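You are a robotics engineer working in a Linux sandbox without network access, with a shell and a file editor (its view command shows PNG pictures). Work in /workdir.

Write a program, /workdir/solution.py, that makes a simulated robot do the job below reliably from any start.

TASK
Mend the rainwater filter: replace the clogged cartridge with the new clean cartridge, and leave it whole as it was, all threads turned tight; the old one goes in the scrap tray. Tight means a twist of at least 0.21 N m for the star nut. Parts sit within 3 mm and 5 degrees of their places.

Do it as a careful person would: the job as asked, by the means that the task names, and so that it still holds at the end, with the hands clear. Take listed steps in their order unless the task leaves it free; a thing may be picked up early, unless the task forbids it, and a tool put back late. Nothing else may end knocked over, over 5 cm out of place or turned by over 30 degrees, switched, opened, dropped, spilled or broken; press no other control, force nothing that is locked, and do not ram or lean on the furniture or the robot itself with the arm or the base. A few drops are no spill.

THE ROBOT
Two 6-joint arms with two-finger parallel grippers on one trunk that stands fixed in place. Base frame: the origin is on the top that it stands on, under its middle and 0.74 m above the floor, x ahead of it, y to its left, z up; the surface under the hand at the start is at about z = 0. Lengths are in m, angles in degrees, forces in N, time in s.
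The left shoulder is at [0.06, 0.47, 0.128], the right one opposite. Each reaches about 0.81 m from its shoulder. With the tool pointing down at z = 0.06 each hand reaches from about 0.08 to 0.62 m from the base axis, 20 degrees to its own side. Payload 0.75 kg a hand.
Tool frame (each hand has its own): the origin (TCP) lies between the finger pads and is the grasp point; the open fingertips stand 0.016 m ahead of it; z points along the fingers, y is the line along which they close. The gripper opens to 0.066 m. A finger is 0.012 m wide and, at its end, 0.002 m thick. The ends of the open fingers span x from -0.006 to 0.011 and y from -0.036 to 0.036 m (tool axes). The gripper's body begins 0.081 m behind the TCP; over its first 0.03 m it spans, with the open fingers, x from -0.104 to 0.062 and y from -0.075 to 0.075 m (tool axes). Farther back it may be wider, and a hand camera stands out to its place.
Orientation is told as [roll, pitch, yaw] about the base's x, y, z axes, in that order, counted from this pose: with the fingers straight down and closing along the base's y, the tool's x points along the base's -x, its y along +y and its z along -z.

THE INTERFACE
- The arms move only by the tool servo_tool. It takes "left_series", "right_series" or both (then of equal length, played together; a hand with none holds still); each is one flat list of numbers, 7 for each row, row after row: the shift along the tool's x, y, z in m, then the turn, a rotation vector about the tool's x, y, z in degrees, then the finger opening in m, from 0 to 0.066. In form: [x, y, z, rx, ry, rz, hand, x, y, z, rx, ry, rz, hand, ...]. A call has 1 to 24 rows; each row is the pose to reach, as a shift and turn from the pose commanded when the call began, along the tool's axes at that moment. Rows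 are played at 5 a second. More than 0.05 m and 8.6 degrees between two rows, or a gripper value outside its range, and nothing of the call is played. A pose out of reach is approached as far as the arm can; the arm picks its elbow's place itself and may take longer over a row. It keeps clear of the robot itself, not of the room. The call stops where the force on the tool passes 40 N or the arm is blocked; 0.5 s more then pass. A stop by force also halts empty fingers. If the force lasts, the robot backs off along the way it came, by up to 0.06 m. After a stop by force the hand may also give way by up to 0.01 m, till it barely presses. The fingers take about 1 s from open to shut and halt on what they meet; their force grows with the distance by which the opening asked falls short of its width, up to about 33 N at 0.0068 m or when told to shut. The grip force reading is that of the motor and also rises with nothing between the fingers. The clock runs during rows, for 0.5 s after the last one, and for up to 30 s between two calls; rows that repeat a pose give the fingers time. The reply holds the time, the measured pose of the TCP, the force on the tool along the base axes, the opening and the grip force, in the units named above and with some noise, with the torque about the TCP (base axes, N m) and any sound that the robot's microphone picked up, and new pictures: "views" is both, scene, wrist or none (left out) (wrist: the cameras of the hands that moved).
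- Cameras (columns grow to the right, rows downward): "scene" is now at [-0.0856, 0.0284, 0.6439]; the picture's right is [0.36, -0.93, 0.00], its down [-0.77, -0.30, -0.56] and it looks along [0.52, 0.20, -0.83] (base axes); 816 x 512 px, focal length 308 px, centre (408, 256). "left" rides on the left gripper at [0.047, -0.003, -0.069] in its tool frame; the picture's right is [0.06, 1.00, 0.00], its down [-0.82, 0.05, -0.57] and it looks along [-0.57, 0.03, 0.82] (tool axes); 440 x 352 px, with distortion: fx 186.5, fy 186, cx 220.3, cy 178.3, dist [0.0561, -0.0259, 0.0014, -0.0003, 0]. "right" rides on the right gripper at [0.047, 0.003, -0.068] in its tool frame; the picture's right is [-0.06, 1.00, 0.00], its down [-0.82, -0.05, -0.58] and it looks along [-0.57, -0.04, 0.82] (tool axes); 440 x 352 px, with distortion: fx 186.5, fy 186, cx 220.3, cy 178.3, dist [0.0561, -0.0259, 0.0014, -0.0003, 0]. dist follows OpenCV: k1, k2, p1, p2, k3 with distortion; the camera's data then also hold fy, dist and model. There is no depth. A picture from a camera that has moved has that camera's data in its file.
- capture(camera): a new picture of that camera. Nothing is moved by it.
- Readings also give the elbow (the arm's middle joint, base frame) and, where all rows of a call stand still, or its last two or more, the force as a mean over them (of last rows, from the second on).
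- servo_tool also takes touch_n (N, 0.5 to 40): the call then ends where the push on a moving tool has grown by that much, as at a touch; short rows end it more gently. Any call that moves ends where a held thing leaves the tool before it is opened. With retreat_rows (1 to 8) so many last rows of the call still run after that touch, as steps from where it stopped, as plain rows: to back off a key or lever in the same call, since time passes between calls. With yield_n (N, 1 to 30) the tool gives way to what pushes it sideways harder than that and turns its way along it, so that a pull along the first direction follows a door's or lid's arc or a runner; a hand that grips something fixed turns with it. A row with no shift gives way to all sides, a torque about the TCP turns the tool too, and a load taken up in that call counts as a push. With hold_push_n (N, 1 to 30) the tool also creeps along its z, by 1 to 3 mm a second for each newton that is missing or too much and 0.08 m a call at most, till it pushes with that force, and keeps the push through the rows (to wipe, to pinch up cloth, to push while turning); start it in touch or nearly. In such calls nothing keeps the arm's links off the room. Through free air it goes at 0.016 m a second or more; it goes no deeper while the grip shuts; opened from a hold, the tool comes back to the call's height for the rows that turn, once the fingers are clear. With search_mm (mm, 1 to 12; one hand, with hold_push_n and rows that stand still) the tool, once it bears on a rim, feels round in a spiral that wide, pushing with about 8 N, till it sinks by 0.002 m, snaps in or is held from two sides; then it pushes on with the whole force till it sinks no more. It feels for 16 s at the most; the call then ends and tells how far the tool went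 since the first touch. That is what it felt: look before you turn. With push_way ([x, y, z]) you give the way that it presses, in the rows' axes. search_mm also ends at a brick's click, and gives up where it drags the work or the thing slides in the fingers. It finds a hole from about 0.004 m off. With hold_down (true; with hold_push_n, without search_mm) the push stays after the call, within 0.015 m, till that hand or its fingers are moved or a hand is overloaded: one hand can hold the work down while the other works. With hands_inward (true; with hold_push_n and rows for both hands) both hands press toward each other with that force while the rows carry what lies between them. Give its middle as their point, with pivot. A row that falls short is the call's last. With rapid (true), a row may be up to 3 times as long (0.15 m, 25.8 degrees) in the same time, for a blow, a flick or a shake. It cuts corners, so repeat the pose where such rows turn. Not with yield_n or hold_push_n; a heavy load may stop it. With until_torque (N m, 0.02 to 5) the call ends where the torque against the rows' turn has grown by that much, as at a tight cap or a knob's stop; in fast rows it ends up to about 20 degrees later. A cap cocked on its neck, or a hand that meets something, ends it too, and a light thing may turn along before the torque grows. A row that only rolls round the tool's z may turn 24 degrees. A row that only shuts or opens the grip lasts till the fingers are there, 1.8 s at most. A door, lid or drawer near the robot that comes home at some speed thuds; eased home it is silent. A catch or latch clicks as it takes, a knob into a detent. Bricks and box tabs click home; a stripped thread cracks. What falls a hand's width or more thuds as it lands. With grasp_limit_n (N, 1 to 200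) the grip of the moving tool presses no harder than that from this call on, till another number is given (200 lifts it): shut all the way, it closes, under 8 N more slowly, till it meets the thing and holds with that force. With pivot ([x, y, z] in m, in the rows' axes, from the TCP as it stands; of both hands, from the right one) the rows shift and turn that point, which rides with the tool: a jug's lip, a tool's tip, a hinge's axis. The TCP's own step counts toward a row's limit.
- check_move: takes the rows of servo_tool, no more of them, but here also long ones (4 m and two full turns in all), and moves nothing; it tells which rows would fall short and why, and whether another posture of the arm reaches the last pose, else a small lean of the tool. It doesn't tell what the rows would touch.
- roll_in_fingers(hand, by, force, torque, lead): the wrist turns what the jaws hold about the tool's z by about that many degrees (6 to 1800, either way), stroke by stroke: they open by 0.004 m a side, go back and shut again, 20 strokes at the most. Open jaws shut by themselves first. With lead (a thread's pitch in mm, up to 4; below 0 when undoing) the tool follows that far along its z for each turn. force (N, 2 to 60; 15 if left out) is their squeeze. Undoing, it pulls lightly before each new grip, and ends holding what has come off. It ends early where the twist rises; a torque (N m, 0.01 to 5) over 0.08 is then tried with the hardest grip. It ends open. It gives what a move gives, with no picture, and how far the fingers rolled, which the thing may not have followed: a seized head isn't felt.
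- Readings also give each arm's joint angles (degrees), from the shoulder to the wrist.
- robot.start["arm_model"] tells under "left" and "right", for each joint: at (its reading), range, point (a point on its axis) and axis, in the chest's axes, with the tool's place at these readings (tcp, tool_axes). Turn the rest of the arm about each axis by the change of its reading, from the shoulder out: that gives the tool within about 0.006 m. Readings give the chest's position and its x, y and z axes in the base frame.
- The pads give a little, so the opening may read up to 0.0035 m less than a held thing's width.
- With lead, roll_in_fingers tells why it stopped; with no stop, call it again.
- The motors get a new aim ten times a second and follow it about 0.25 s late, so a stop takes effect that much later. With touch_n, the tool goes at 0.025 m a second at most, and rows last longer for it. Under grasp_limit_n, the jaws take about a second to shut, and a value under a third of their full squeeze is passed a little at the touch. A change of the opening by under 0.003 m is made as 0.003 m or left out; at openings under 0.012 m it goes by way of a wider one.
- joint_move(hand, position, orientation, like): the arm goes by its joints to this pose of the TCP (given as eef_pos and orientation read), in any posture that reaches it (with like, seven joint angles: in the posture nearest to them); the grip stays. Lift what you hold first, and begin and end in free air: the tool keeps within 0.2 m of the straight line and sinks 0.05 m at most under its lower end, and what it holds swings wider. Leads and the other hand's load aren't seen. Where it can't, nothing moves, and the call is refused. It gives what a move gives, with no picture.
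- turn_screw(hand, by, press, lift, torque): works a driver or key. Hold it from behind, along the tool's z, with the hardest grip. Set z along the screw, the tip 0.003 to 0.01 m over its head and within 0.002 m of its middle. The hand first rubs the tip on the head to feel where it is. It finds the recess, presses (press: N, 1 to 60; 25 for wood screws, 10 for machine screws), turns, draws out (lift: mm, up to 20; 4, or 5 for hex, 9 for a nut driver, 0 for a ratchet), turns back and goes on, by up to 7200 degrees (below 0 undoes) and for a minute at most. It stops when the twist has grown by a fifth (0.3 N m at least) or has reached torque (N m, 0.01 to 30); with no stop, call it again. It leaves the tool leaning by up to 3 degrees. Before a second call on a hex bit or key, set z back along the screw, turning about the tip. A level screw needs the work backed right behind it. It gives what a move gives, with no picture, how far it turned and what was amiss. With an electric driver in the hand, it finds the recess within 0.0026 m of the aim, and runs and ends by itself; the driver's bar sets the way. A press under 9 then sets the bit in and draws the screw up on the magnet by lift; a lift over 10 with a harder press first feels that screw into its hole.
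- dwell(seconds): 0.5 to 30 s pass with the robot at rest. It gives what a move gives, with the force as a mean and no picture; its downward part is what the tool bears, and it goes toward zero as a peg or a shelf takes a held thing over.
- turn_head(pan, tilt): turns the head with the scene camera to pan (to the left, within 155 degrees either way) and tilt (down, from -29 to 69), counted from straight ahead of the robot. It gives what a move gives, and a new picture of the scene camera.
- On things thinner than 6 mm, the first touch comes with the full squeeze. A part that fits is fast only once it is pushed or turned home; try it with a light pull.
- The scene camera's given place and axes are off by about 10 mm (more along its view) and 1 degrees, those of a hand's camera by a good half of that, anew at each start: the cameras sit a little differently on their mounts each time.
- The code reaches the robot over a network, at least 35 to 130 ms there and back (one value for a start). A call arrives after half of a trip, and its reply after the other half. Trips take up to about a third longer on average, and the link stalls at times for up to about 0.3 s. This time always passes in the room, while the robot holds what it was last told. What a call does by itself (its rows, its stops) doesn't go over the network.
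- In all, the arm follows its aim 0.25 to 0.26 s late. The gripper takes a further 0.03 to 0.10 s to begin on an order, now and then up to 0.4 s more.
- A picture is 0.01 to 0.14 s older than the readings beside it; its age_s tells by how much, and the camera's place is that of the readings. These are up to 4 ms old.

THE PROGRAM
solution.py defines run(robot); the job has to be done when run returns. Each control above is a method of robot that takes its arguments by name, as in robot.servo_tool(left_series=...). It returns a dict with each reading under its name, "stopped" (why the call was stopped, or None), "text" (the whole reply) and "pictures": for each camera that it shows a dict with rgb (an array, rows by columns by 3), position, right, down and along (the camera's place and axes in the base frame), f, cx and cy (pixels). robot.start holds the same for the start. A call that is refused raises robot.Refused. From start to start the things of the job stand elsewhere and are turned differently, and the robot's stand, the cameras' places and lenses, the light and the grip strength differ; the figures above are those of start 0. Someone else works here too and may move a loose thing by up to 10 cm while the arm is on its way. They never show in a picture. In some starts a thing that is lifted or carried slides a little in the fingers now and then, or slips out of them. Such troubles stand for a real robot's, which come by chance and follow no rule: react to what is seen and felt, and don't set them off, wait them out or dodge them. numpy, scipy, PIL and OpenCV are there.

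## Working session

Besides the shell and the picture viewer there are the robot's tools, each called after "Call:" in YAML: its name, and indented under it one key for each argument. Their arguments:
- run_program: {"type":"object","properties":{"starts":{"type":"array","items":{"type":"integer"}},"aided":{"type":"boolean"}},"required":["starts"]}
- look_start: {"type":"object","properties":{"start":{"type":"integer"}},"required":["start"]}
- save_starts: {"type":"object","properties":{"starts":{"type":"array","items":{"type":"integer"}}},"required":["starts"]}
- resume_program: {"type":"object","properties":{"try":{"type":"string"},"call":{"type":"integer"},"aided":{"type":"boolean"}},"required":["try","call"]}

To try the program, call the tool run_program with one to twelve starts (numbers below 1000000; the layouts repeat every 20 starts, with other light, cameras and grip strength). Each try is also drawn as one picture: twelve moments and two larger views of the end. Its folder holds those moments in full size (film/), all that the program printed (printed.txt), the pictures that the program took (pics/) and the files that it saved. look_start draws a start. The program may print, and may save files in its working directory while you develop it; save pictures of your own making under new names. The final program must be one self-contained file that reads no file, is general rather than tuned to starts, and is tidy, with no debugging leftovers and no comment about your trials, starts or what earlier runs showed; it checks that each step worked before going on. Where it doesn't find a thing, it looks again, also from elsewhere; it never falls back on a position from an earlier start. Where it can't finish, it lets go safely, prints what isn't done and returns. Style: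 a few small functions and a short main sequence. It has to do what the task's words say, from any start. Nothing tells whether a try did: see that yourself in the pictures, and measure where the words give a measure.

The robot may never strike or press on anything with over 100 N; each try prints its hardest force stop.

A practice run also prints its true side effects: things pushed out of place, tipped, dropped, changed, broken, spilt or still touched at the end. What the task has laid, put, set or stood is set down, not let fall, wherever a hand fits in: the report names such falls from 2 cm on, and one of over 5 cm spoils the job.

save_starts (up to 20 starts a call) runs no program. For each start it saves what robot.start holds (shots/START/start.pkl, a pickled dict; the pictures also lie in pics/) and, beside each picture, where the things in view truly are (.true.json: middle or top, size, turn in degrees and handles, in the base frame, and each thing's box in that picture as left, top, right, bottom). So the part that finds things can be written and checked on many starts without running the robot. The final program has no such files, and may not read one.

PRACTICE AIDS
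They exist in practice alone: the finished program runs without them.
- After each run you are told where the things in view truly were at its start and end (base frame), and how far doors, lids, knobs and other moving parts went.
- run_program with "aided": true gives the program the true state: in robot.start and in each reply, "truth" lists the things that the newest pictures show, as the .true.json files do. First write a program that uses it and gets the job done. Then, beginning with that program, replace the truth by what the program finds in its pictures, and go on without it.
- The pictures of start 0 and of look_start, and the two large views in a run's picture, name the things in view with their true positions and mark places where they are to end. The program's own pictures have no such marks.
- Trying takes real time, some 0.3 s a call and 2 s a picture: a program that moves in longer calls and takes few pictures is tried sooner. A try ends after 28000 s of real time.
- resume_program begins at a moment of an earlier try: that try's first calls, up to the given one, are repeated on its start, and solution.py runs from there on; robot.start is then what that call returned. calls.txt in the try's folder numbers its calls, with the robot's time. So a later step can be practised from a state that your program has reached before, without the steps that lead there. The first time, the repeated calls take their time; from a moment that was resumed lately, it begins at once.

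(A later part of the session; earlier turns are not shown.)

View /workdir/v/a.png

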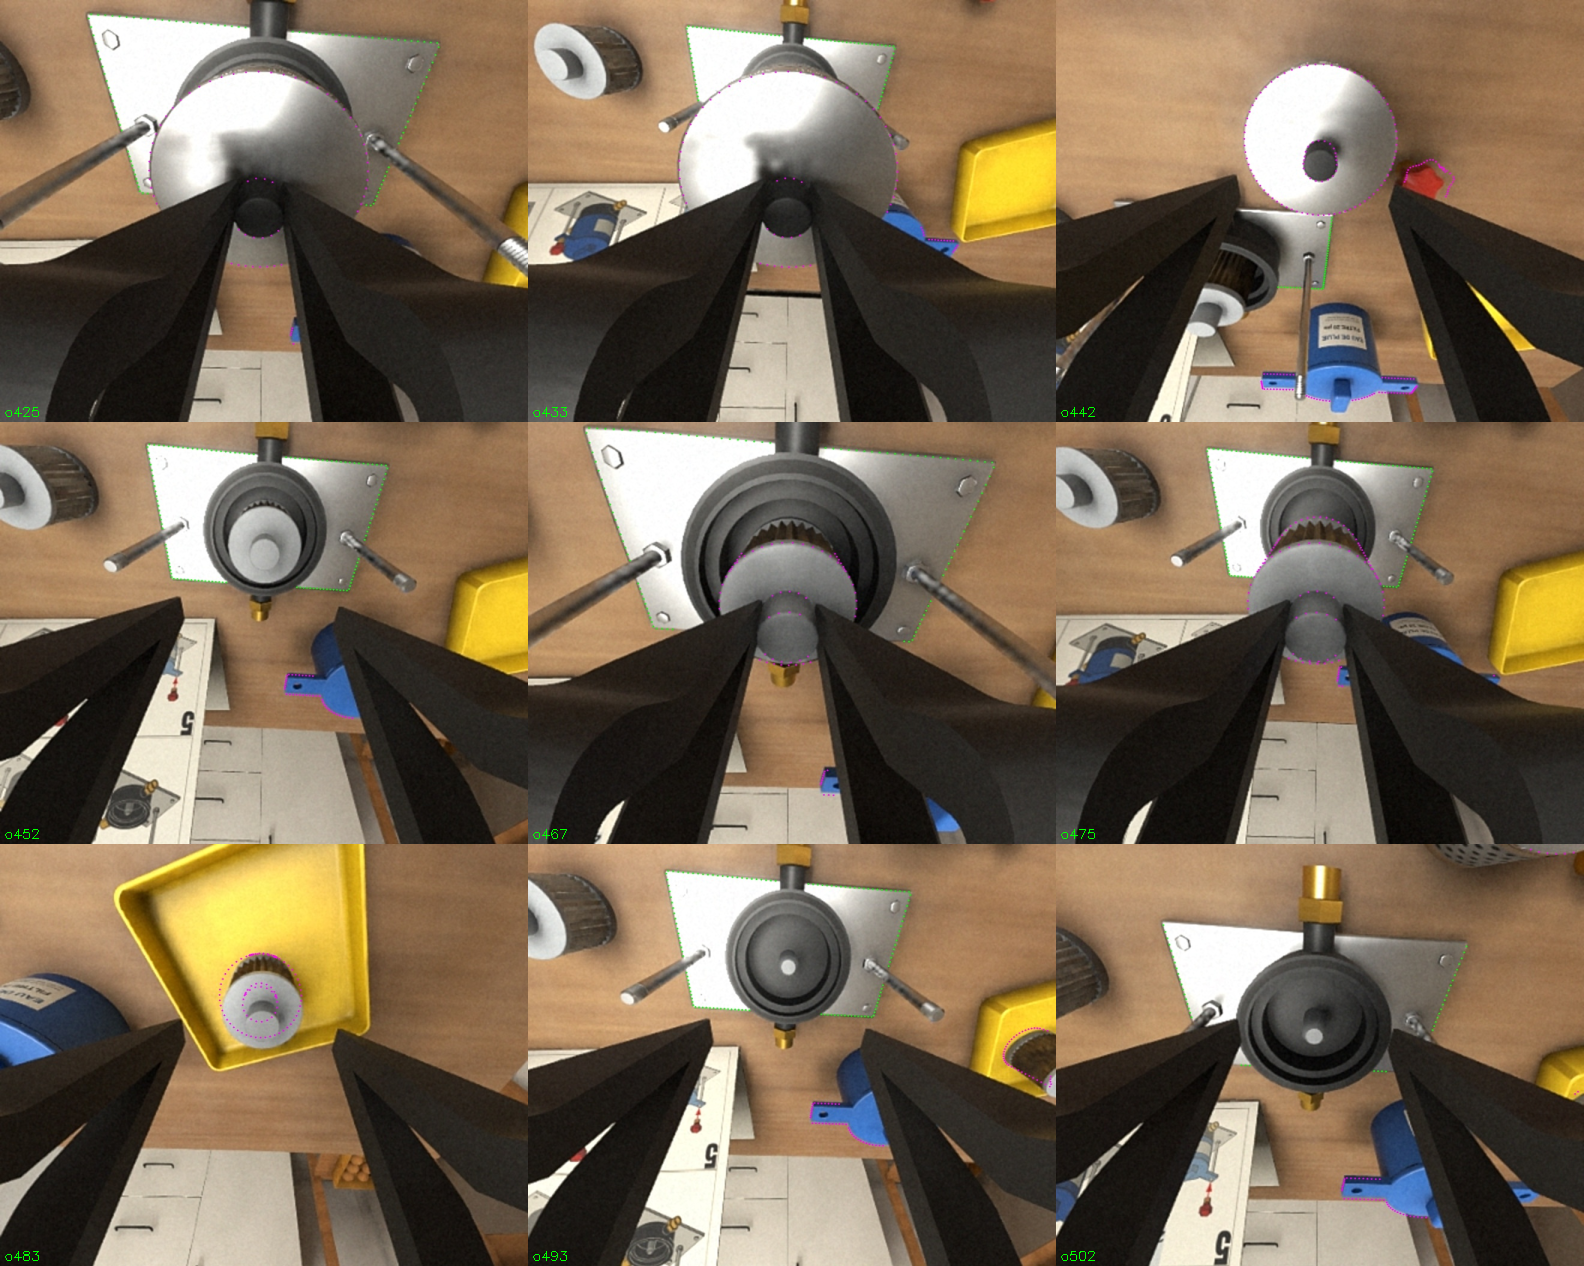

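```bash
cd /workdir && ls && wc -l src/*.py && cat build.py
```

```text
ba.py
build.py
cal2.pkl
dims.py
e1.py
e2.py
e3.py
e4.py
e5.py
e_common.py
geo.py
kin.py
mont.py
mounts.pkl
pics
runs
shots
solution.py
src
start0
t1.py
t2.py
t3.py
t4.py
t5.py
t6.py
t7.py
trk.py
v
  171 src/a_geometry.py
  214 src/b_vision.py
  151 src/c_arm.py
   49 src/dev.py
  585 total
#!/usr/bin/env python3
"""build.py final | build.py exp.py [run_dir call]"""
import sys,glob,pickle,base64
s=''.join(open(f).read() for f in sorted(glob.glob('src/[a-z]_*.py')))
if sys.argv[1]!='final':
    s=s.replace('def run(robot):','def real_run(robot):')+open('src/dev.py').read()
    if len(sys.argv)>2: s+='N0=%s\n'%sys.argv[-1]+'STATE=base64.b64decode(%r)\n'%base64.b64encode(pickle.load(open(sys.argv[2]+'/states.pkl','rb'))[int(sys.argv[3])])
    s+=open(sys.argv[1]).read()
if sys.argv[1]=='final': s=''.join(l for l in s.splitlines(True) if not l.rstrip().endswith('#dev'))
open('solution.py','w').write(s.rstrip()+'\n');compile(s,'solution.py','exec')
```

```bash
cd /workdir && cat src/a_geometry.py src/b_vision.py
```

```text
"""Change the cartridge of the rainwater filter.

The bolted filter is the landmark: each hand learns where it truly is by matching the filter's
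outline in its own camera. Loose parts, standing or held, are measured by their outlines too.
Poses are 4 x 4 matrices in the base frame; lengths are in m, angles in rad unless said otherwise.
"""
import cv2
import numpy as np
from scipy import ndimage
from scipy.spatial.transform import Rotation

inv, norm = np.linalg.inv, np.linalg.norm
DEG = np.pi / 180
UP = np.array([0.0, 0.0, 1.0])
FINGERS_DOWN = np.diag([-1.0, 1.0, -1.0])
OPEN = 0.066
STUD_Y = 0.082


class Failed(Exception):
    """A step could not be done."""


# ---------------------------------------------------------------- poses and shapes

def pose_of(position, rotation=np.eye(3)):
    pose = np.eye(4)
    pose[:3, :3], pose[:3, 3] = rotation, position
    return pose


def turn(vector):
    return Rotation.from_rotvec(vector).as_matrix()


def nudged(pose, step):
    """The pose shifted by step[:3] and turned about its own origin by step[3:]."""
    return pose_of(pose[:3, 3] + step[:3], turn(step[3:]) @ pose[:3, :3])


def step_to(goal, pose):
    spin = Rotation.from_matrix(goal[:3, :3] @ pose[:3, :3].T).as_rotvec()
    return np.r_[goal[:3, 3] - pose[:3, 3], spin]


def raised(pose, height):
    return pose_of(UP * height) @ pose


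def at_height(pose, z):
    return raised(pose, z - pose[2, 3])


def apply(pose, points):
    return points @ pose[:3, :3].T + pose[:3, 3]


def yaw_of(pose):
    return np.arctan2(-pose[0, 1], pose[1, 1])


def tilt_of(pose):
    return np.arccos(np.clip(pose[2, 2], -1, 1))


def wrapped(angle, period=2 * np.pi):
    return (angle + period / 2) % period - period / 2


def slopes(function, size):
    """The Jacobian of a function at zero."""
    zero = function(np.zeros(size))
    return np.array([function(1e-6 * unit) - zero for unit in np.eye(size)]).T / 1e-6


def spread(mm, degrees):
    """The covariance of a pose from its standard deviations."""
    return np.diag(np.r_[np.ones(3) * mm / 1000, np.ones(3) * degrees * DEG] ** 2)


def ring(radius, y=0.0, lobes=0.0):
    count = 48 if lobes else int(np.clip(radius * 1800, 16, 72))
    angle = np.arange(count) * 2 * np.pi / count
    radii = radius + lobes * np.cos(6 * angle)
    return np.c_[radii * np.cos(angle), radii * np.sin(angle) + y]


def oblong(half_x, half_y):
    corners = np.array([[1, -1], [1, 1], [-1, 1], [-1, -1], [1, -1]]) * [half_x, half_y]
    return np.vstack([np.linspace(a, b, int(norm(b - a) / 0.004) + 1, endpoint=False)
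                      for a, b in zip(corners, corners[1:])])


class Prism:
    """An upright piece of a part. `edges` names those that show: the top's far and near rim,
    the foot and the sides. No edge shows against another prism of the same `paint`."""

    def __init__(self, corners, foot, top, edges="", paint=None):
        self.corners, self.foot, self.top, self.edges, self.paint = corners, foot, top, edges, paint
        sides = np.roll(corners, -1, 0) - corners
        self.middles = corners + sides / 2
        self.tangents = np.c_[sides, np.zeros(len(sides))] / norm(sides, axis=1)[:, None]
        self.normals = np.cross(self.tangents, UP)
        self.faces = np.vstack([np.unique(self.normals.round(6), axis=0), UP, -UP])
        self.limits = np.r_[(self.faces[:-2, :2] @ corners.T).max(1), top, -foot]

    def outline(self, eye):
        """Rows of point and tangent along the edges that are seen from the eye."""
        front = ((eye[:2] - self.middles) * self.normals[:, :2]).sum(1) > 0
        rims = {"far": (self.top, ~front & (eye[2] > self.top)), "near": (self.top, front),
                "foot": (self.foot, front | (eye[2] < self.foot))}
        rows = [np.c_[self.middles, np.full(len(front), z), self.tangents][shown & (name in self.edges)]
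                for name, (z, shown) in rims.items()]
        if "sides" in self.edges:
            rows += [np.r_[corner, z, UP] for corner in self.corners[front != np.roll(front, 1)]
                     for z in np.arange(self.foot + 0.003, self.top - 0.001, 0.005)]
        return np.vstack(rows)

    def crosses(self, eye, points, reach):
        """Which lines of sight meet the prism within `reach` times the way to their point."""
        rate = (points - eye) @ self.faces.T + 1e-12
        hit = (self.limits + 0.0005 - self.faces @ eye) / rate
        return np.where(rate < 0, hit, 0).max(1) < np.where(rate > 0, hit, reach).min(1).clip(max=reach)


class Part:
    """A rigid thing. Its origin is where it is gripped, `height` over its foot."""

    def __init__(self, name, prisms, height=0.0, width=0.0, period=None):
        self.name, self.prisms, self.height, self.width, self.period = name, prisms, height, width, period
        self.radius = max(norm(prism.corners, axis=1).max() for prism in prisms)
        self.top = max(prism.top for prism in prisms) - height
        self.pose = self.seat = None
        self.fixed = False

    def frame(self):
        return self.pose @ pose_of(-UP * self.height)


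def make_base():
    studs = [Prism(ring(0.004, y), 0.012, 0.138) for y in (STUD_Y, -STUD_Y)]
    return Part("base", studs + [Prism(oblong(0.0584, 0.1033), 0, 0.005, "far"),
                                 Prism(oblong(0.095, 0.009), 0.012, 0.032),
                                 Prism(ring(0.052), 0.006, 0.046)])


def make_cover():
    return Part("cover", [Prism(ring(0.0528), 0, 0.0772, "far", "blue"),
                          Prism(oblong(0.0129, 0.0949), 0.0712, 0.078, "far foot", "blue"),
                          Prism(oblong(0.025, 0.01), 0.079, 0.098)], 0.097, 0.02, 2 * np.pi)


def make_nut(name):
    return Part(name, [Prism(ring(0.0154, lobes=0.0014), 0.0244, 0.0367, "far foot sides"),
                       Prism(ring(0.008), 0, 0.023)], 0.033, 0.031, np.pi / 3)


def make_strainer():
    return Part("strainer", [Prism(ring(0.0427), 0, 0.0628, "far near"),
                             Prism(ring(0.0088), 0.0638, 0.0788, "far foot sides")], 0.081, 0.018)


def make_cartridge(name):
    return Part(name, [Prism(ring(0.0277), 0, 0.06, "far near foot sides"),
                       Prism(ring(0.0107), 0.061, 0.0777, "far near foot sides")], 0.079, 0.022)


def make_tray():
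    return Part("scrap tray", [Prism(oblong(0.075, 0.075), 0, 0.035, "far foot")], 0, 0, np.pi / 2)


# ---------------------------------------------------------------- pictures

FINGER = np.array([[14.45, 15.39, -15], [8.39, 1.59, 16], [8.38, 0, 16], [-1.5, 0, 16],
                   [-16.54, 4.14, -25]]) / 1000


def camera_pose(picture):
    axes = np.array([picture["right"], picture["down"], picture["along"]]).T
    return pose_of(picture["position"], Rotation.from_matrix(axes).as_matrix())


def sample(image, pixels):
    pixels = np.nan_to_num(pixels).clip(-1e4, 1e4).astype(np.float32)
    return cv2.remap(image, pixels[..., 0], pixels[..., 1], cv2.INTER_LINEAR,
                     borderMode=cv2.BORDER_REPLICATE)


class View:
    """A picture with the pose of its camera; `blind` marks what the fingers cover."""

    def __init__(self, picture, pose):
        self.rgb, self.pose = np.asarray(picture["rgb"], np.uint8), pose
        self.focal = np.array([picture["f"], picture.get("fy", picture["f"])])
        self.centre = np.array([picture["cx"], picture["cy"]])
        self.dist = np.array(picture.get("dist", np.zeros(5)), float)
        self.smooth = cv2.GaussianBlur(self.rgb.astype(np.float32), (0, 0), 0.7)
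        self.blind = np.pad(np.zeros(np.array(self.rgb.shape[:2]) - 8, np.uint8), 4, constant_values=1)

    def pixels(self, points):
        local = apply(inv(self.pose), points)
        x, y = (np.clip(local[..., i] / np.maximum(local[..., 2], 1e-3), -1.5, 1.5) for i in (0, 1))
        k1, k2, p1, p2, k3 = self.dist
        r = x * x + y * y
        gain = 1 + r * (k1 + r * (k2 + r * k3))
        bent = np.stack([x * gain + 2 * p1 * x * y + p2 * (r + 2 * x * x),
                         y * gain + 2 * p2 * x * y + p1 * (r + 2 * y * y)], -1)
        return bent * self.focal + self.centre

    def on_level(self, pixels, z):
        """Where the pixels' lines of sight meet the height z."""
        flat = (np.reshape(pixels, (-1, 1, 2)) - self.centre) / self.focal
        flat = cv2.undistortPoints(flat, np.eye(3), self.dist)[:, 0]
        rays = np.c_[flat, np.ones(len(flat))] @ self.pose[:3, :3].T
        return self.pose[:3, 3] + rays * ((z - self.pose[2, 3]) / np.minimum(rays[:, 2:], -1e-3))

    def shows(self, pixels):
        return sample(self.blind, np.reshape(pixels, (-1, 1, 2)))[:, 0] == 0

    def across(self, outline):
        """The outline's pixels and the directions across it."""
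        pixels = self.pixels(outline[:, :3])
        along = self.pixels(outline[:, :3] + 1e-4 * outline[:, 3:]) - pixels
        return pixels, along[:, ::-1] * [-1, 1] / (norm(along, axis=1)[:, None] + 1e-12)

    def contrast(self, pixels, normals, offsets):
        """The change of colour per pixel at these offsets across an outline."""
        line = pixels[:, None] + offsets[:, None] * normals[:, None]
        half, along = normals[:, None] / 2, normals[:, None, ::-1] * [1, -1]
        return norm(sum(sample(self.smooth, line + k * along + half)
                        - sample(self.smooth, line + k * along - half) for k in (-1, 0, 1)), axis=2) / 3

    def edges_near(self, pixels, normals, window):
        """The offset and the strength of the likeliest edge beside each pixel."""
        offsets = np.arange(-window - 0.5, window + 0.6, 0.5)
        strength = self.contrast(pixels, normals, offsets)
        before, here, after = strength[:, :-2], strength[:, 1:-1], strength[:, 2:]
        score = (here > before) * (here >= after) * here * np.exp(-0.5 * (offsets[1:-1] / window) ** 2)
        exact = offsets[1:-1] + 0.25 * (before - after) / np.minimum(before - 2 * here + after, -1e-6)
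        best = np.arange(len(pixels)), score.argmax(1)
        return exact[best].clip(-window, window), score[best]

    def patches(self, colour):
        """The pixels of each patch of a strong colour, the largest first."""
        red, green, blue = np.moveaxis(self.smooth + 8, 2, 0)
        mask = {"red": (red > 1.9 * green) & (green < 1.35 * blue) & (red > 1.6 * blue),
                "blue": (blue > 1.45 * red) & (blue > 1.1 * green),
                "yellow": (green > 2.0 * blue) & (green > 0.68 * red)}[colour]
        labels, _ = ndimage.label(ndimage.binary_opening(mask & (self.blind == 0)))
        found = [np.c_[x, y] for y, x in ndimage.value_indices(labels, ignore_value=0).values()]
        return sorted((pixels for pixels in found if len(pixels) > 25), key=len, reverse=True)


def seen_outline(view, part, parts):
    """The part's edges in the base frame, without those that something hides."""
    frame, eye = part.frame(), view.pose[:3, 3]
    pieces = [(prism, inv(other.frame())) for other in {part, *parts} for prism in other.prisms]
    seen = [np.zeros((0, 6))]
    for prism in part.prisms:
        rows = prism.outline(apply(inv(frame), eye))
        if not len(rows):
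            continue
        rows = np.c_[apply(frame, rows[:, :3]), rows[:, 3:] @ frame[:3, :3].T]
        rows = rows[view.shows(view.pixels(rows[:, :3]))]
        for other, back in pieces:
            if other is not prism:
                reach = 3 if prism.paint and prism.paint == other.paint else 0.99
                rows = rows[~other.crosses(apply(back, eye), apply(back, rows[:, :3]), reach)]
        seen.append(rows)
    return np.vstack(seen)


class Match:
    """Lays outlines on the edges in their views by one rigid step about `pivot`.

    `outlines` gives pairs of view and outline for such a motion. `share` is the part of the
    outlines that ends on an edge, and `weight` how well the edges pin the step down."""

    def __init__(self, outlines, pivot, doubt, windows=(6, 4, 3, 2, 2), first=np.zeros(6)):
        self.pivot, self.step = pose_of(pivot), first
        self.share, self.count, self.weight = 0.0, 0, np.zeros((6, 6))
        for window in windows:
            found = [self.measure(view, outline, window)
                     for view, outline in outlines(self.motion()) if len(outline)]
            if found:
                self.improve(*map(np.concatenate, zip(*found)), inv(doubt), window)

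    def motion(self, more=0):
        return nudged(self.pivot, self.step + more) @ inv(self.pivot)

    def measure(self, view, outline, window):
        pixels, normals = view.across(outline)
        points = apply(inv(self.motion()), outline[:, :3])
        rates = slopes(lambda more: (view.pixels(apply(self.motion(more), points)) * normals).sum(1), 6)
        return (rates, *view.edges_near(pixels, normals, window))

    def improve(self, rates, offsets, strength, prior, window):
        more = np.zeros(6)
        for _ in range(4):
            trust = np.clip(strength / 12, 0, 1) ** 2 / (1 + (4 * (offsets - rates @ more) / window) ** 2)
            self.weight = rates.T @ (rates * trust[:, None])
            more = np.linalg.solve(self.weight + prior, rates.T @ (trust * offsets) - prior @ self.step)
        self.step, self.count = self.step + more, len(offsets)
        self.share = np.mean((abs(offsets - rates @ more) < 1) & (strength > 4))


def moved(outline, motion):
    return np.c_[apply(motion, outline[:, :3]), outline[:, 3:] @ motion[:3, :3].T]


def match_landmarks(view, parts, doubt, **options):
    """Matches the fixed parts about the camera, which thus truly lies the opposite step away."""
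    believed = view.pose

    def outlines(motion):
        view.pose = inv(motion) @ believed
        outline = np.vstack([seen_outline(view, part, parts) for part in parts if part.fixed])
        view.pose = believed
        return [(view, moved(outline, motion))]
    return Match(outlines, believed[:3, 3], doubt, **options)


def seek_landmarks(view, parts, doubt, nut):
    """Matches the fixed parts from far off: tries guesses that lay the nut on a red patch."""
    eye, knob, dice = pose_of(view.pose[:3, 3]), nut.pose[:3, 3], np.random.default_rng(0)
    rates = slopes(lambda step: view.pixels(apply(nudged(eye, step) @ inv(eye), knob)), 6)
    gain = doubt @ rates.T @ inv(rates @ doubt @ rates.T + 4 * np.eye(2))
    misses = [patch.mean(0) - view.pixels(knob) for patch in view.patches("red")[:4]]
    for attempt in range(15):
        for miss in sorted((miss for miss in misses if norm(miss) < 90), key=norm):
            first = dice.multivariate_normal(np.zeros(6), doubt) * (attempt > 0)
            match = match_landmarks(view, parts, doubt, first=first + gain @ (miss - rates @ first),
                                    windows=(14, 12, 10, 7, 5, 3, 2, 2))
            if match.share > 0.8 and match.count > 80:
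                return match
    return None


def match_part(views, part, parts, guess, doubt, **options):
    """Matches one part near a guess; the result also has the `pose` that fits."""
    believed = part.pose

    def outlines(motion):
        part.pose = motion @ guess
        return [(view, seen_outline(view, part, parts)) for view in views]
    match = Match(outlines, guess[:3, 3], doubt, **options)
    part.pose, match.pose = believed, match.motion() @ guess
    return match


def finger_corners(opening):
    return [(FINGER + [0, opening / 2, 0]) * [1, side, 1] for side in (1, -1)]


def finger_outline(opening):
    """The fingers' edges in the tool frame, with the finger always on the same side."""
    return np.array([np.r_[a + (b - a) * (k + 0.5) / count, side * (b - a) / norm(b - a)]
                     for side, corners in zip((1, -1), finger_corners(opening))
                     for a, b, count in zip(corners, corners[1:], (14, 1, 4, 14)) for k in range(count)])


def blind_fingers(view, tool, opening):
    for corners in finger_corners(opening):
        edge = view.pixels(apply(tool, corners))
        outer, inner = edge[0] + 6 * (edge[0] - edge[1]), edge[4] + 6 * (edge[4] - edge[3])
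        shape = [np.vstack([outer, edge, inner]).round().astype(np.int32)]
        cv2.fillPoly(view.blind, shape, 1)
        cv2.polylines(view.blind, shape, True, 1, 7)


def find_mount(shots):
    """The camera's true pose in the tool frame, from pairs of a view in that frame and an opening."""
    shifts = np.mgrid[-9:10, -9:10, -12:13].reshape(3, -1).T * 0.002
    score = 0
    for view, opening in shots:
        outline = finger_outline(opening)
        pixels, normals = view.pixels(outline[:, :3] + shifts[:, None]), view.across(outline)[1]
        light = np.log(view.smooth.max(2) + 10)
        score += (sample(light, pixels - 3 * normals) - sample(light, pixels + 3 * normals)).clip(-1, 1).sum(1)
    told = shots[0][0].pose
    match = Match(lambda motion: [(view, moved(finger_outline(opening), motion)) for view, opening in shots],
                  told[:3, 3], spread(20, 1.5), (5, 4, 3, 2, 2), np.r_[shifts[abs(score).argmax()], 0, 0, 0])
    return inv(match.motion()) @ told if match.share > 0.7 else None
```

```bash
cd /workdir && cat src/c_arm.py src/dev.py e_common.py
```

```text
# ---------------------------------------------------------------- arms

JOINTS = [0, 1, 3, 4, 5, 6]
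SAG = np.array([0, -0.7, -0.55, 0, 0.1, 0]) * DEG
FRICTION = np.array([0.13, 0.68, 0.42, 0.13, 0.25, 0.2]) * DEG
PLAY = np.array([0.1, 0.15, 0.15, 0.25, 0.25, 0.25]) * DEG
MISREAD = np.r_[np.array([1, 1, 1.2, 3.5, 2.5, 2.5]) * DEG, 0.015, 0.015, 0.006, 0.6 * DEG, 0.6 * DEG, 1.5 * DEG]


class Chain:
    """An arm's kinematics as its motors tell them."""

    def __init__(self, start, side):
        model = start["arm_model"][side]
        chest = pose_of(start["chest position"], np.transpose(start["chest axes"]))
        self.zero = np.radians(model["at"])[JOINTS]
        self.limits = np.radians(model["range"])[JOINTS]
        axes = np.array(model["axis"])[JOINTS] @ chest[:3, :3].T
        self.axes = axes / norm(axes, axis=1)[:, None]
        self.points = apply(chest, np.array(model["point"])[JOINTS])
        tool = chest @ pose_of(model["tcp"], np.transpose(model["tool_axes"]))
        self.tool = pose_of(tool[:3, 3], Rotation.from_matrix(tool[:3, :3]).as_matrix())

    def forward(self, angles):
        """The tool's pose and its Jacobian."""
        pose, axes, points = np.eye(4), [], []
        for axis, point, spin in zip(self.axes, self.points, turn(self.axes * (angles - self.zero)[:, None])):
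            axes.append(pose[:3, :3] @ axis)
            points.append(apply(pose, point))
            pose = pose @ pose_of(point - spin @ point, spin)
        pose = pose @ self.tool
        return pose, np.c_[np.cross(axes, pose[:3, 3] - points), axes].T

    def solve(self, goal, angles):
        for _ in range(30):
            pose, rates = self.forward(angles)
            change = np.linalg.solve(rates.T @ rates + 1e-6 * np.eye(6), rates.T @ step_to(goal, pose))
            angles = angles + change / max(1, abs(change).max() / 0.4)
            angles[2] = max(angles[2], 5 * DEG)
            if abs(change).max() < 1e-5:
                break
        return angles


class Arm:
    """One arm, moved by where its tool truly is.

    `errors` holds what the pictures have taught: the joints' offsets, the shift of the stand, and
    the joints' play just now. `slack` is how far each joint's aim leads it against its friction."""

    def __init__(self, robot, side):
        self.robot, self.side, self.sign = robot, side, 1 if side == "left" else -1
        self.chain = Chain(robot.start, side)
        self.shoulder = self.chain.points[1]
        self.errors, self.doubt = np.zeros(18), np.diag(np.r_[MISREAD, PLAY] ** 2)
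        self.angles, self.slack = self.chain.zero, np.zeros(6)
        self.grip, self.mount, self.held, self.hold = OPEN, None, None, None
        self.read(robot.start)

    def read(self, reply, ordered=0):
        self.reply, self.opening = reply, reply[self.side + "_opening"]
        spin = Rotation.from_euler("xyz", reply[self.side + "_orientation"], degrees=True).as_matrix()
        self.told = pose_of(reply[self.side + "_eef_pos"], spin @ FINGERS_DOWN)
        angles = self.chain.solve(self.told, np.radians(reply[self.side + "_joint angles"])[JOINTS])
        went, self.angles = angles - self.angles, angles
        self.slack = np.clip(self.slack + ordered - went, -FRICTION, FRICTION)
        kept = np.r_[np.ones(12), np.full(6, np.exp(-0.02 - norm(went) / 0.2))]
        self.errors = self.errors * kept
        self.doubt = self.doubt * np.outer(kept, kept) + np.diag(np.r_[MISREAD, PLAY] ** 2 * (1 - kept ** 2))
        self.update()

    def update(self):
        self.pose = self.true_pose(self.errors)
        if self.held:
            self.held.pose = self.pose @ self.hold

    def true_pose(self, errors):
        return nudged(np.eye(4), errors[6:12]) @ self.chain.forward(self.angles + errors[:6] + errors[12:])[0]

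    def angles_for(self, goal, near):
        offsets = self.errors[:6] + self.errors[12:]
        return self.chain.solve(inv(nudged(np.eye(4), self.errors[6:12])) @ goal, near + offsets) - offsets

    def play(self, path, **options):
        """Sends the joints along a path, leading each by its friction."""
        angles, slack = self.angles, self.slack
        first = angles + slack + SAG
        back, rows = inv(self.chain.forward(first)[0]), []
        for before, angles in zip([angles] + path, path):
            slack = np.clip(slack + 8 * (angles - before), -FRICTION, FRICTION)
            step = step_to(back @ self.chain.forward(angles + slack + SAG)[0], np.eye(4))
            rows += [*step[:3], *step[3:] / DEG, self.grip]
        reply = self.robot.servo_tool(**{self.side + "_series": [float(x) for x in rows]}, **options)
        self.read(reply, angles + slack + SAG - first)

    def move(self, goal, pace=0.03, **options):
        """A straight move of `pace` a row, with a row of rest at its end."""
        step, path = step_to(goal, self.pose), [self.angles]
        count = int(max(norm(step[:3]) / pace, norm(step[3:]) / (6.5 * DEG))) + 1
        for row in [*range(1, count + 1), count]:
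            path.append(self.angles_for(nudged(self.pose, step * row / count), path[-1]))
        for row in range(1, len(path), 24):
            self.play(path[row:row + 24], **options)
            if self.reply["stopped"]:
                break

    def settle(self, goal, within=0.0004):
        """Joints stick in small moves, so each try backs off and runs in the same way again."""
        for _ in range(5):
            angles = self.angles_for(goal, self.angles)
            way = np.array([1, 1, 1, 1, -1, 1])
            run_in = way * np.array([0.4, 0.5, 0.9, 0.7, 1.2, 1.0]) * DEG
            self.play([angles - run_in * left for left in (1, 1, 0.65, 0.3, 0, 0)])
            self.slack = way * FRICTION
            dbg('settle', step_to(goal, self.pose) * U)  #dev
            if norm(step_to(goal, self.pose) * [1, 1, 0.2, 0.04, 0.04, 0.03]) < within:
                break

    def set_grip(self, opening, **options):
        self.grip = opening
        self.read(self.robot.servo_tool(**{self.side + "_series": [0.0] * 6 + [float(opening)]}, **options))

    def picture(self):
        return self.robot.capture(camera=self.side)["pictures"][self.side]

    def view(self):
        picture = self.picture()
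        view = View(picture, self.pose @ self.mount)
        blind_fingers(view, self.pose, self.opening)
        return view

    def camera_rates(self):
        camera = self.pose @ self.mount
        return slopes(lambda more: step_to(self.true_pose(self.errors + more) @ self.mount, camera), 18)

    def camera_doubt(self):
        rates = self.camera_rates()
        return rates @ self.doubt @ rates.T

    def learn(self, view, match):
        """Takes in where the landmarks put the camera."""
        camera, before = inv(match.motion()) @ view.pose, self.errors
        for _ in range(3):
            rates = self.camera_rates()
            doubt = inv(inv(self.doubt) + rates.T @ match.weight @ rates)
            miss = step_to(camera, self.pose @ self.mount) + rates @ (self.errors - before)
            self.errors = before + doubt @ rates.T @ match.weight @ miss
            self.update()
        self.doubt, view.pose = doubt, self.pose @ self.mount



# ================= development wrapper
import pickle, traceback, time, base64
np.set_printoptions(suppress=True, linewidth=200, precision=2)
U = np.repeat([1000, 1 / DEG], 3)
LINES = []; SHOTS = []; STATES = {}
class Rec:
    def __init__(s, robot): s.r = robot; s.start = robot.start; s.Refused = robot.Refused; s.log = []; s.truth = {}; s.n = globals().get('N0', 0)
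    def __reduce__(s): return (type(None), ())
    def __getattr__(s, k):
        if k.startswith('__'): raise AttributeError(k)
        def f(**a):
            s.n += 1
            o = getattr(s.r, k)(**a); s.log.append((k, a, o))
            if o.get('truth'): s.truth = o['truth']
            ex = [l for l in o['text'].split('\n') if l.split(':')[0] not in KEYS and 'joints allow' not in l and 'mean' not in l.split(':')[0]]
            if (ex or o['stopped']) and k != 'capture': dbg('  >', k, o['stopped'], ex)
            s.t = o.get('time_s', getattr(s, '__dict__').get('t', 0))
            return o
        return f
KEYS = {h + k for h in ('left_', 'right_') for k in ('eef_pos', 'orientation', 'ft_force', 'torque', 'opening', 'finger_force', 'joint angles', 'elbow')} | {'time_s', 'chest position', 'chest axes', 'head pan, tilt'}
REC = None
def dbg(*a): LINES.append(f"[{REC.n} {REC.__dict__.get('t', 0)}] " + ' '.join(f'{x:.3g}' if isinstance(x, float) else str(x) for x in a))
def tru(*names): return [(t['name'], t.get('centre'), t['yaw'], t.get('tilt')) for t in REC.truth if any(n in t['name'] for n in names)]
def overlay(view, parts, s=2):
    im = cv2.resize(view.rgb[..., ::-1].copy(), None, fx=s, fy=s, interpolation=cv2.INTER_CUBIC)
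    for p in parts:
        o = seen_outline(view, p, parts)
        for u in (view.pixels(o[:, :3]) + .5) * s - .5: cv2.circle(im, (int(u[0] * 16), int(u[1] * 16)), 14, (0, 255, 0) if p.fixed else (255, 0, 255), -1, cv2.LINE_AA, 4)
    return im
def shot(view, parts, tag=''): cv2.imwrite(f'o{REC.n:03d}{tag}.jpg', overlay(view, parts))
def checkpoint(obj): STATES[REC.n] = dumps(obj); dbg('checkpoint')
import io
class _P(pickle.Pickler):
    def persistent_id(s, o): return o.__name__ if isinstance(o, type) and globals().get(o.__name__) is o and o.__module__ == Rec.__module__ else 'REC' if isinstance(o, Rec) else None
class _U(pickle.Unpickler):
    def persistent_load(s, k): return globals()[k]
def dumps(o): f = io.BytesIO(); _P(f).dump(o); return f.getvalue()
def loads(b): return _U(io.BytesIO(b)).load()
def run(robot):
    global REC
    REC = Rec(robot)
    try: experiment(REC)
    except Exception: dbg(traceback.format_exc()); print(traceback.format_exc()[-300:])
    finally:
        open('dbg.txt', 'w').write('\n'.join(LINES) + '\n')
        pickle.dump(STATES, open('states.pkl', 'wb'))
        strip = lambda o: {**o, 'pictures': {k: {a: b for a, b in v.items() if a != 'rgb'} for k, v in o.get('pictures', {}).items()}}
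        pickle.dump((strip(robot.start), [(k, a, strip(o)) for k, a, o in REC.log]), open('log.pkl', 'wb'))
def down(p,yaw=0): return pose_of(p,turn(UP*yaw)@FINGERS_DOWN)
def look(a,parts,tag='',wide=False):
    v=a.view();d=a.camera_doubt();rng=np.random.default_rng(0);p0=a.pose
    for i in range(40 if wide else 1):
        m=match_landmarks(v,parts,d,first=rng.multivariate_normal(np.zeros(6),d)*(i>0),windows=(14,10,7,5,3,2,2) if wide else (5,3,2,2))
        if m.share>.8:break
    if m.share>.6:a.learn(v,m)
    dbg('look',a.side,i,m.share,m.count,step_to(a.pose,p0)*U);shot(v,parts,tag);return v
def setup(robot):
    F=np.array([t for t in robot.start['truth'] if t['name']=='filter cover'][0]['centre'])*[1,1,0]
    parts=[make_base(),make_cover(),make_nut('l'),make_nut('r')]
    for p,o in zip(parts,([0,0,0],[0,0,.046],[0,STUD_Y,.124],[0,-STUD_Y,.124])):
        p.pose=p.seat=pose_of(F+o+UP*p.height);p.fixed=True
    A=[Arm(robot,'left'),Arm(robot,'right')]
    for a in A:a.move(down([.25,a.sign*.33,.29]))
    robot.turn_head(pan=0,tilt=60)
    for a in A:
        a.move(down(F+[0,a.sign*.07,.25]));shots=[]
        for g in (.02,.04,.066):
            a.set_grip(g);p=a.picture();shots.append((View(p,inv(a.told)@camera_pose(p)),a.opening))
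        a.mount=find_mount(shots);dbg('mount',step_to(a.mount,shots[0][0].pose)*U)
        look(a,parts,wide=True)
        for p,y in (([0,.08,.22],-70),([0,.03,.21],0)):
            g=down(F+np.array(p)*[1,a.sign,1],a.sign*y*DEG)
            for i in range(3):
                a.move(g);dbg('miss',step_to(g,a.pose)*U,a.slack/FRICTION)
            look(a,parts)
        a.move(down([.25,a.sign*.33,.29]))
    return F,parts,A
def roll(a,deg,dz=0,per=23,**k):
    N=int(np.ceil(abs(deg)/per));a.read(REC.servo_tool(**{a.side+'_series':[float(x) for i in list(range(1,N+1))+[N] for x in [0,0,dz*i/N,0,0,deg*i/N,a.grip]]},**k))
def ft(a): return a.reply[a.side+'_ft_force'],a.reply[a.side+'_torque']
def unscrew(a,parts,n,i0=0):
    g=down(n.seat[:3,3],(-180 if a.sign>0 else -60)*DEG);n.fixed=False
    for i in range(i0,30):
        a.set_grip(0)
        roll(a,-240);p=a.pose
        a.move(raised(p,.003));dbg('pull',i,step_to(p,g)[:3]*1000,step_to(a.pose,p)[2]*1000,ft(a))
        if a.pose[2,3]-p[2,3]>0.0012:break
        a.move(p)
        a.set_grip(.046);roll(a,240);a.settle(raised(g,(i+1)*.00083))
    look(a,parts);dbg(tru('nut'))
    a.move(raised(a.pose,.02),.005);look(a,parts);dbg(tru('nut'),a.pose[:3,3]*1000)
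def putdown(a,p,yaw,h):
    a.move(down([*p,a.pose[2,3]],yaw));a.move(down([*p,h+.015],yaw),.02)
    a.move(down([*p,h-.01],yaw),.002,touch_n=3);dbg('down',a.pose[:3,3]*1000)
    a.set_grip(.06);a.move(raised(a.pose,.04),.01)
def tour(a,parts,c,poses):
    for x,y,z,yaw in poses:
        a.move(down(np.r_[c[:2],0]+[x,y,z],yaw*DEG));a.set_grip(a.grip);v=look(a,parts);VIEWS.append((REC.n,v,a.pose,REC.truth))
    open('views.pkl','wb').write(dumps(VIEWS))
VIEWS=[]
def inhand(a,parts,p,tag=''):
    v=look(a,parts,tag);m=match_part([v],p,parts,p.pose,spread(4,4),windows=(12,8,6,4,3,2,2));old=p.pose;p.pose=m.pose
    if a.held:a.hold=inv(a.pose)@p.pose
    dbg('part',p.name,m.share,m.count,step_to(m.pose,old)*U,'at',step_to(m.pose,np.eye(4))*U,'tcp',a.pose[:3,3]*1000,ft(a)[0],tru(p.name));shot(v,parts,tag);VIEWS.append((REC.n,v,a.pose,REC.truth))
def grab(a,parts,p,yaw=0):
    g=down(p.pose[:3,3],yaw);a.grip=p.width+.02;a.move(raised(g,.04));inhand(a,parts,p);g=down(p.pose[:3,3],yaw);a.move(raised(g,.008),.01);a.settle(raised(g,.008));a.move(g,.004)
    a.set_grip(0);dbg('open',a.opening);p.fixed=False;a.held=p;a.hold=inv(a.pose)@p.pose;inhand(a,parts,p);return g
```

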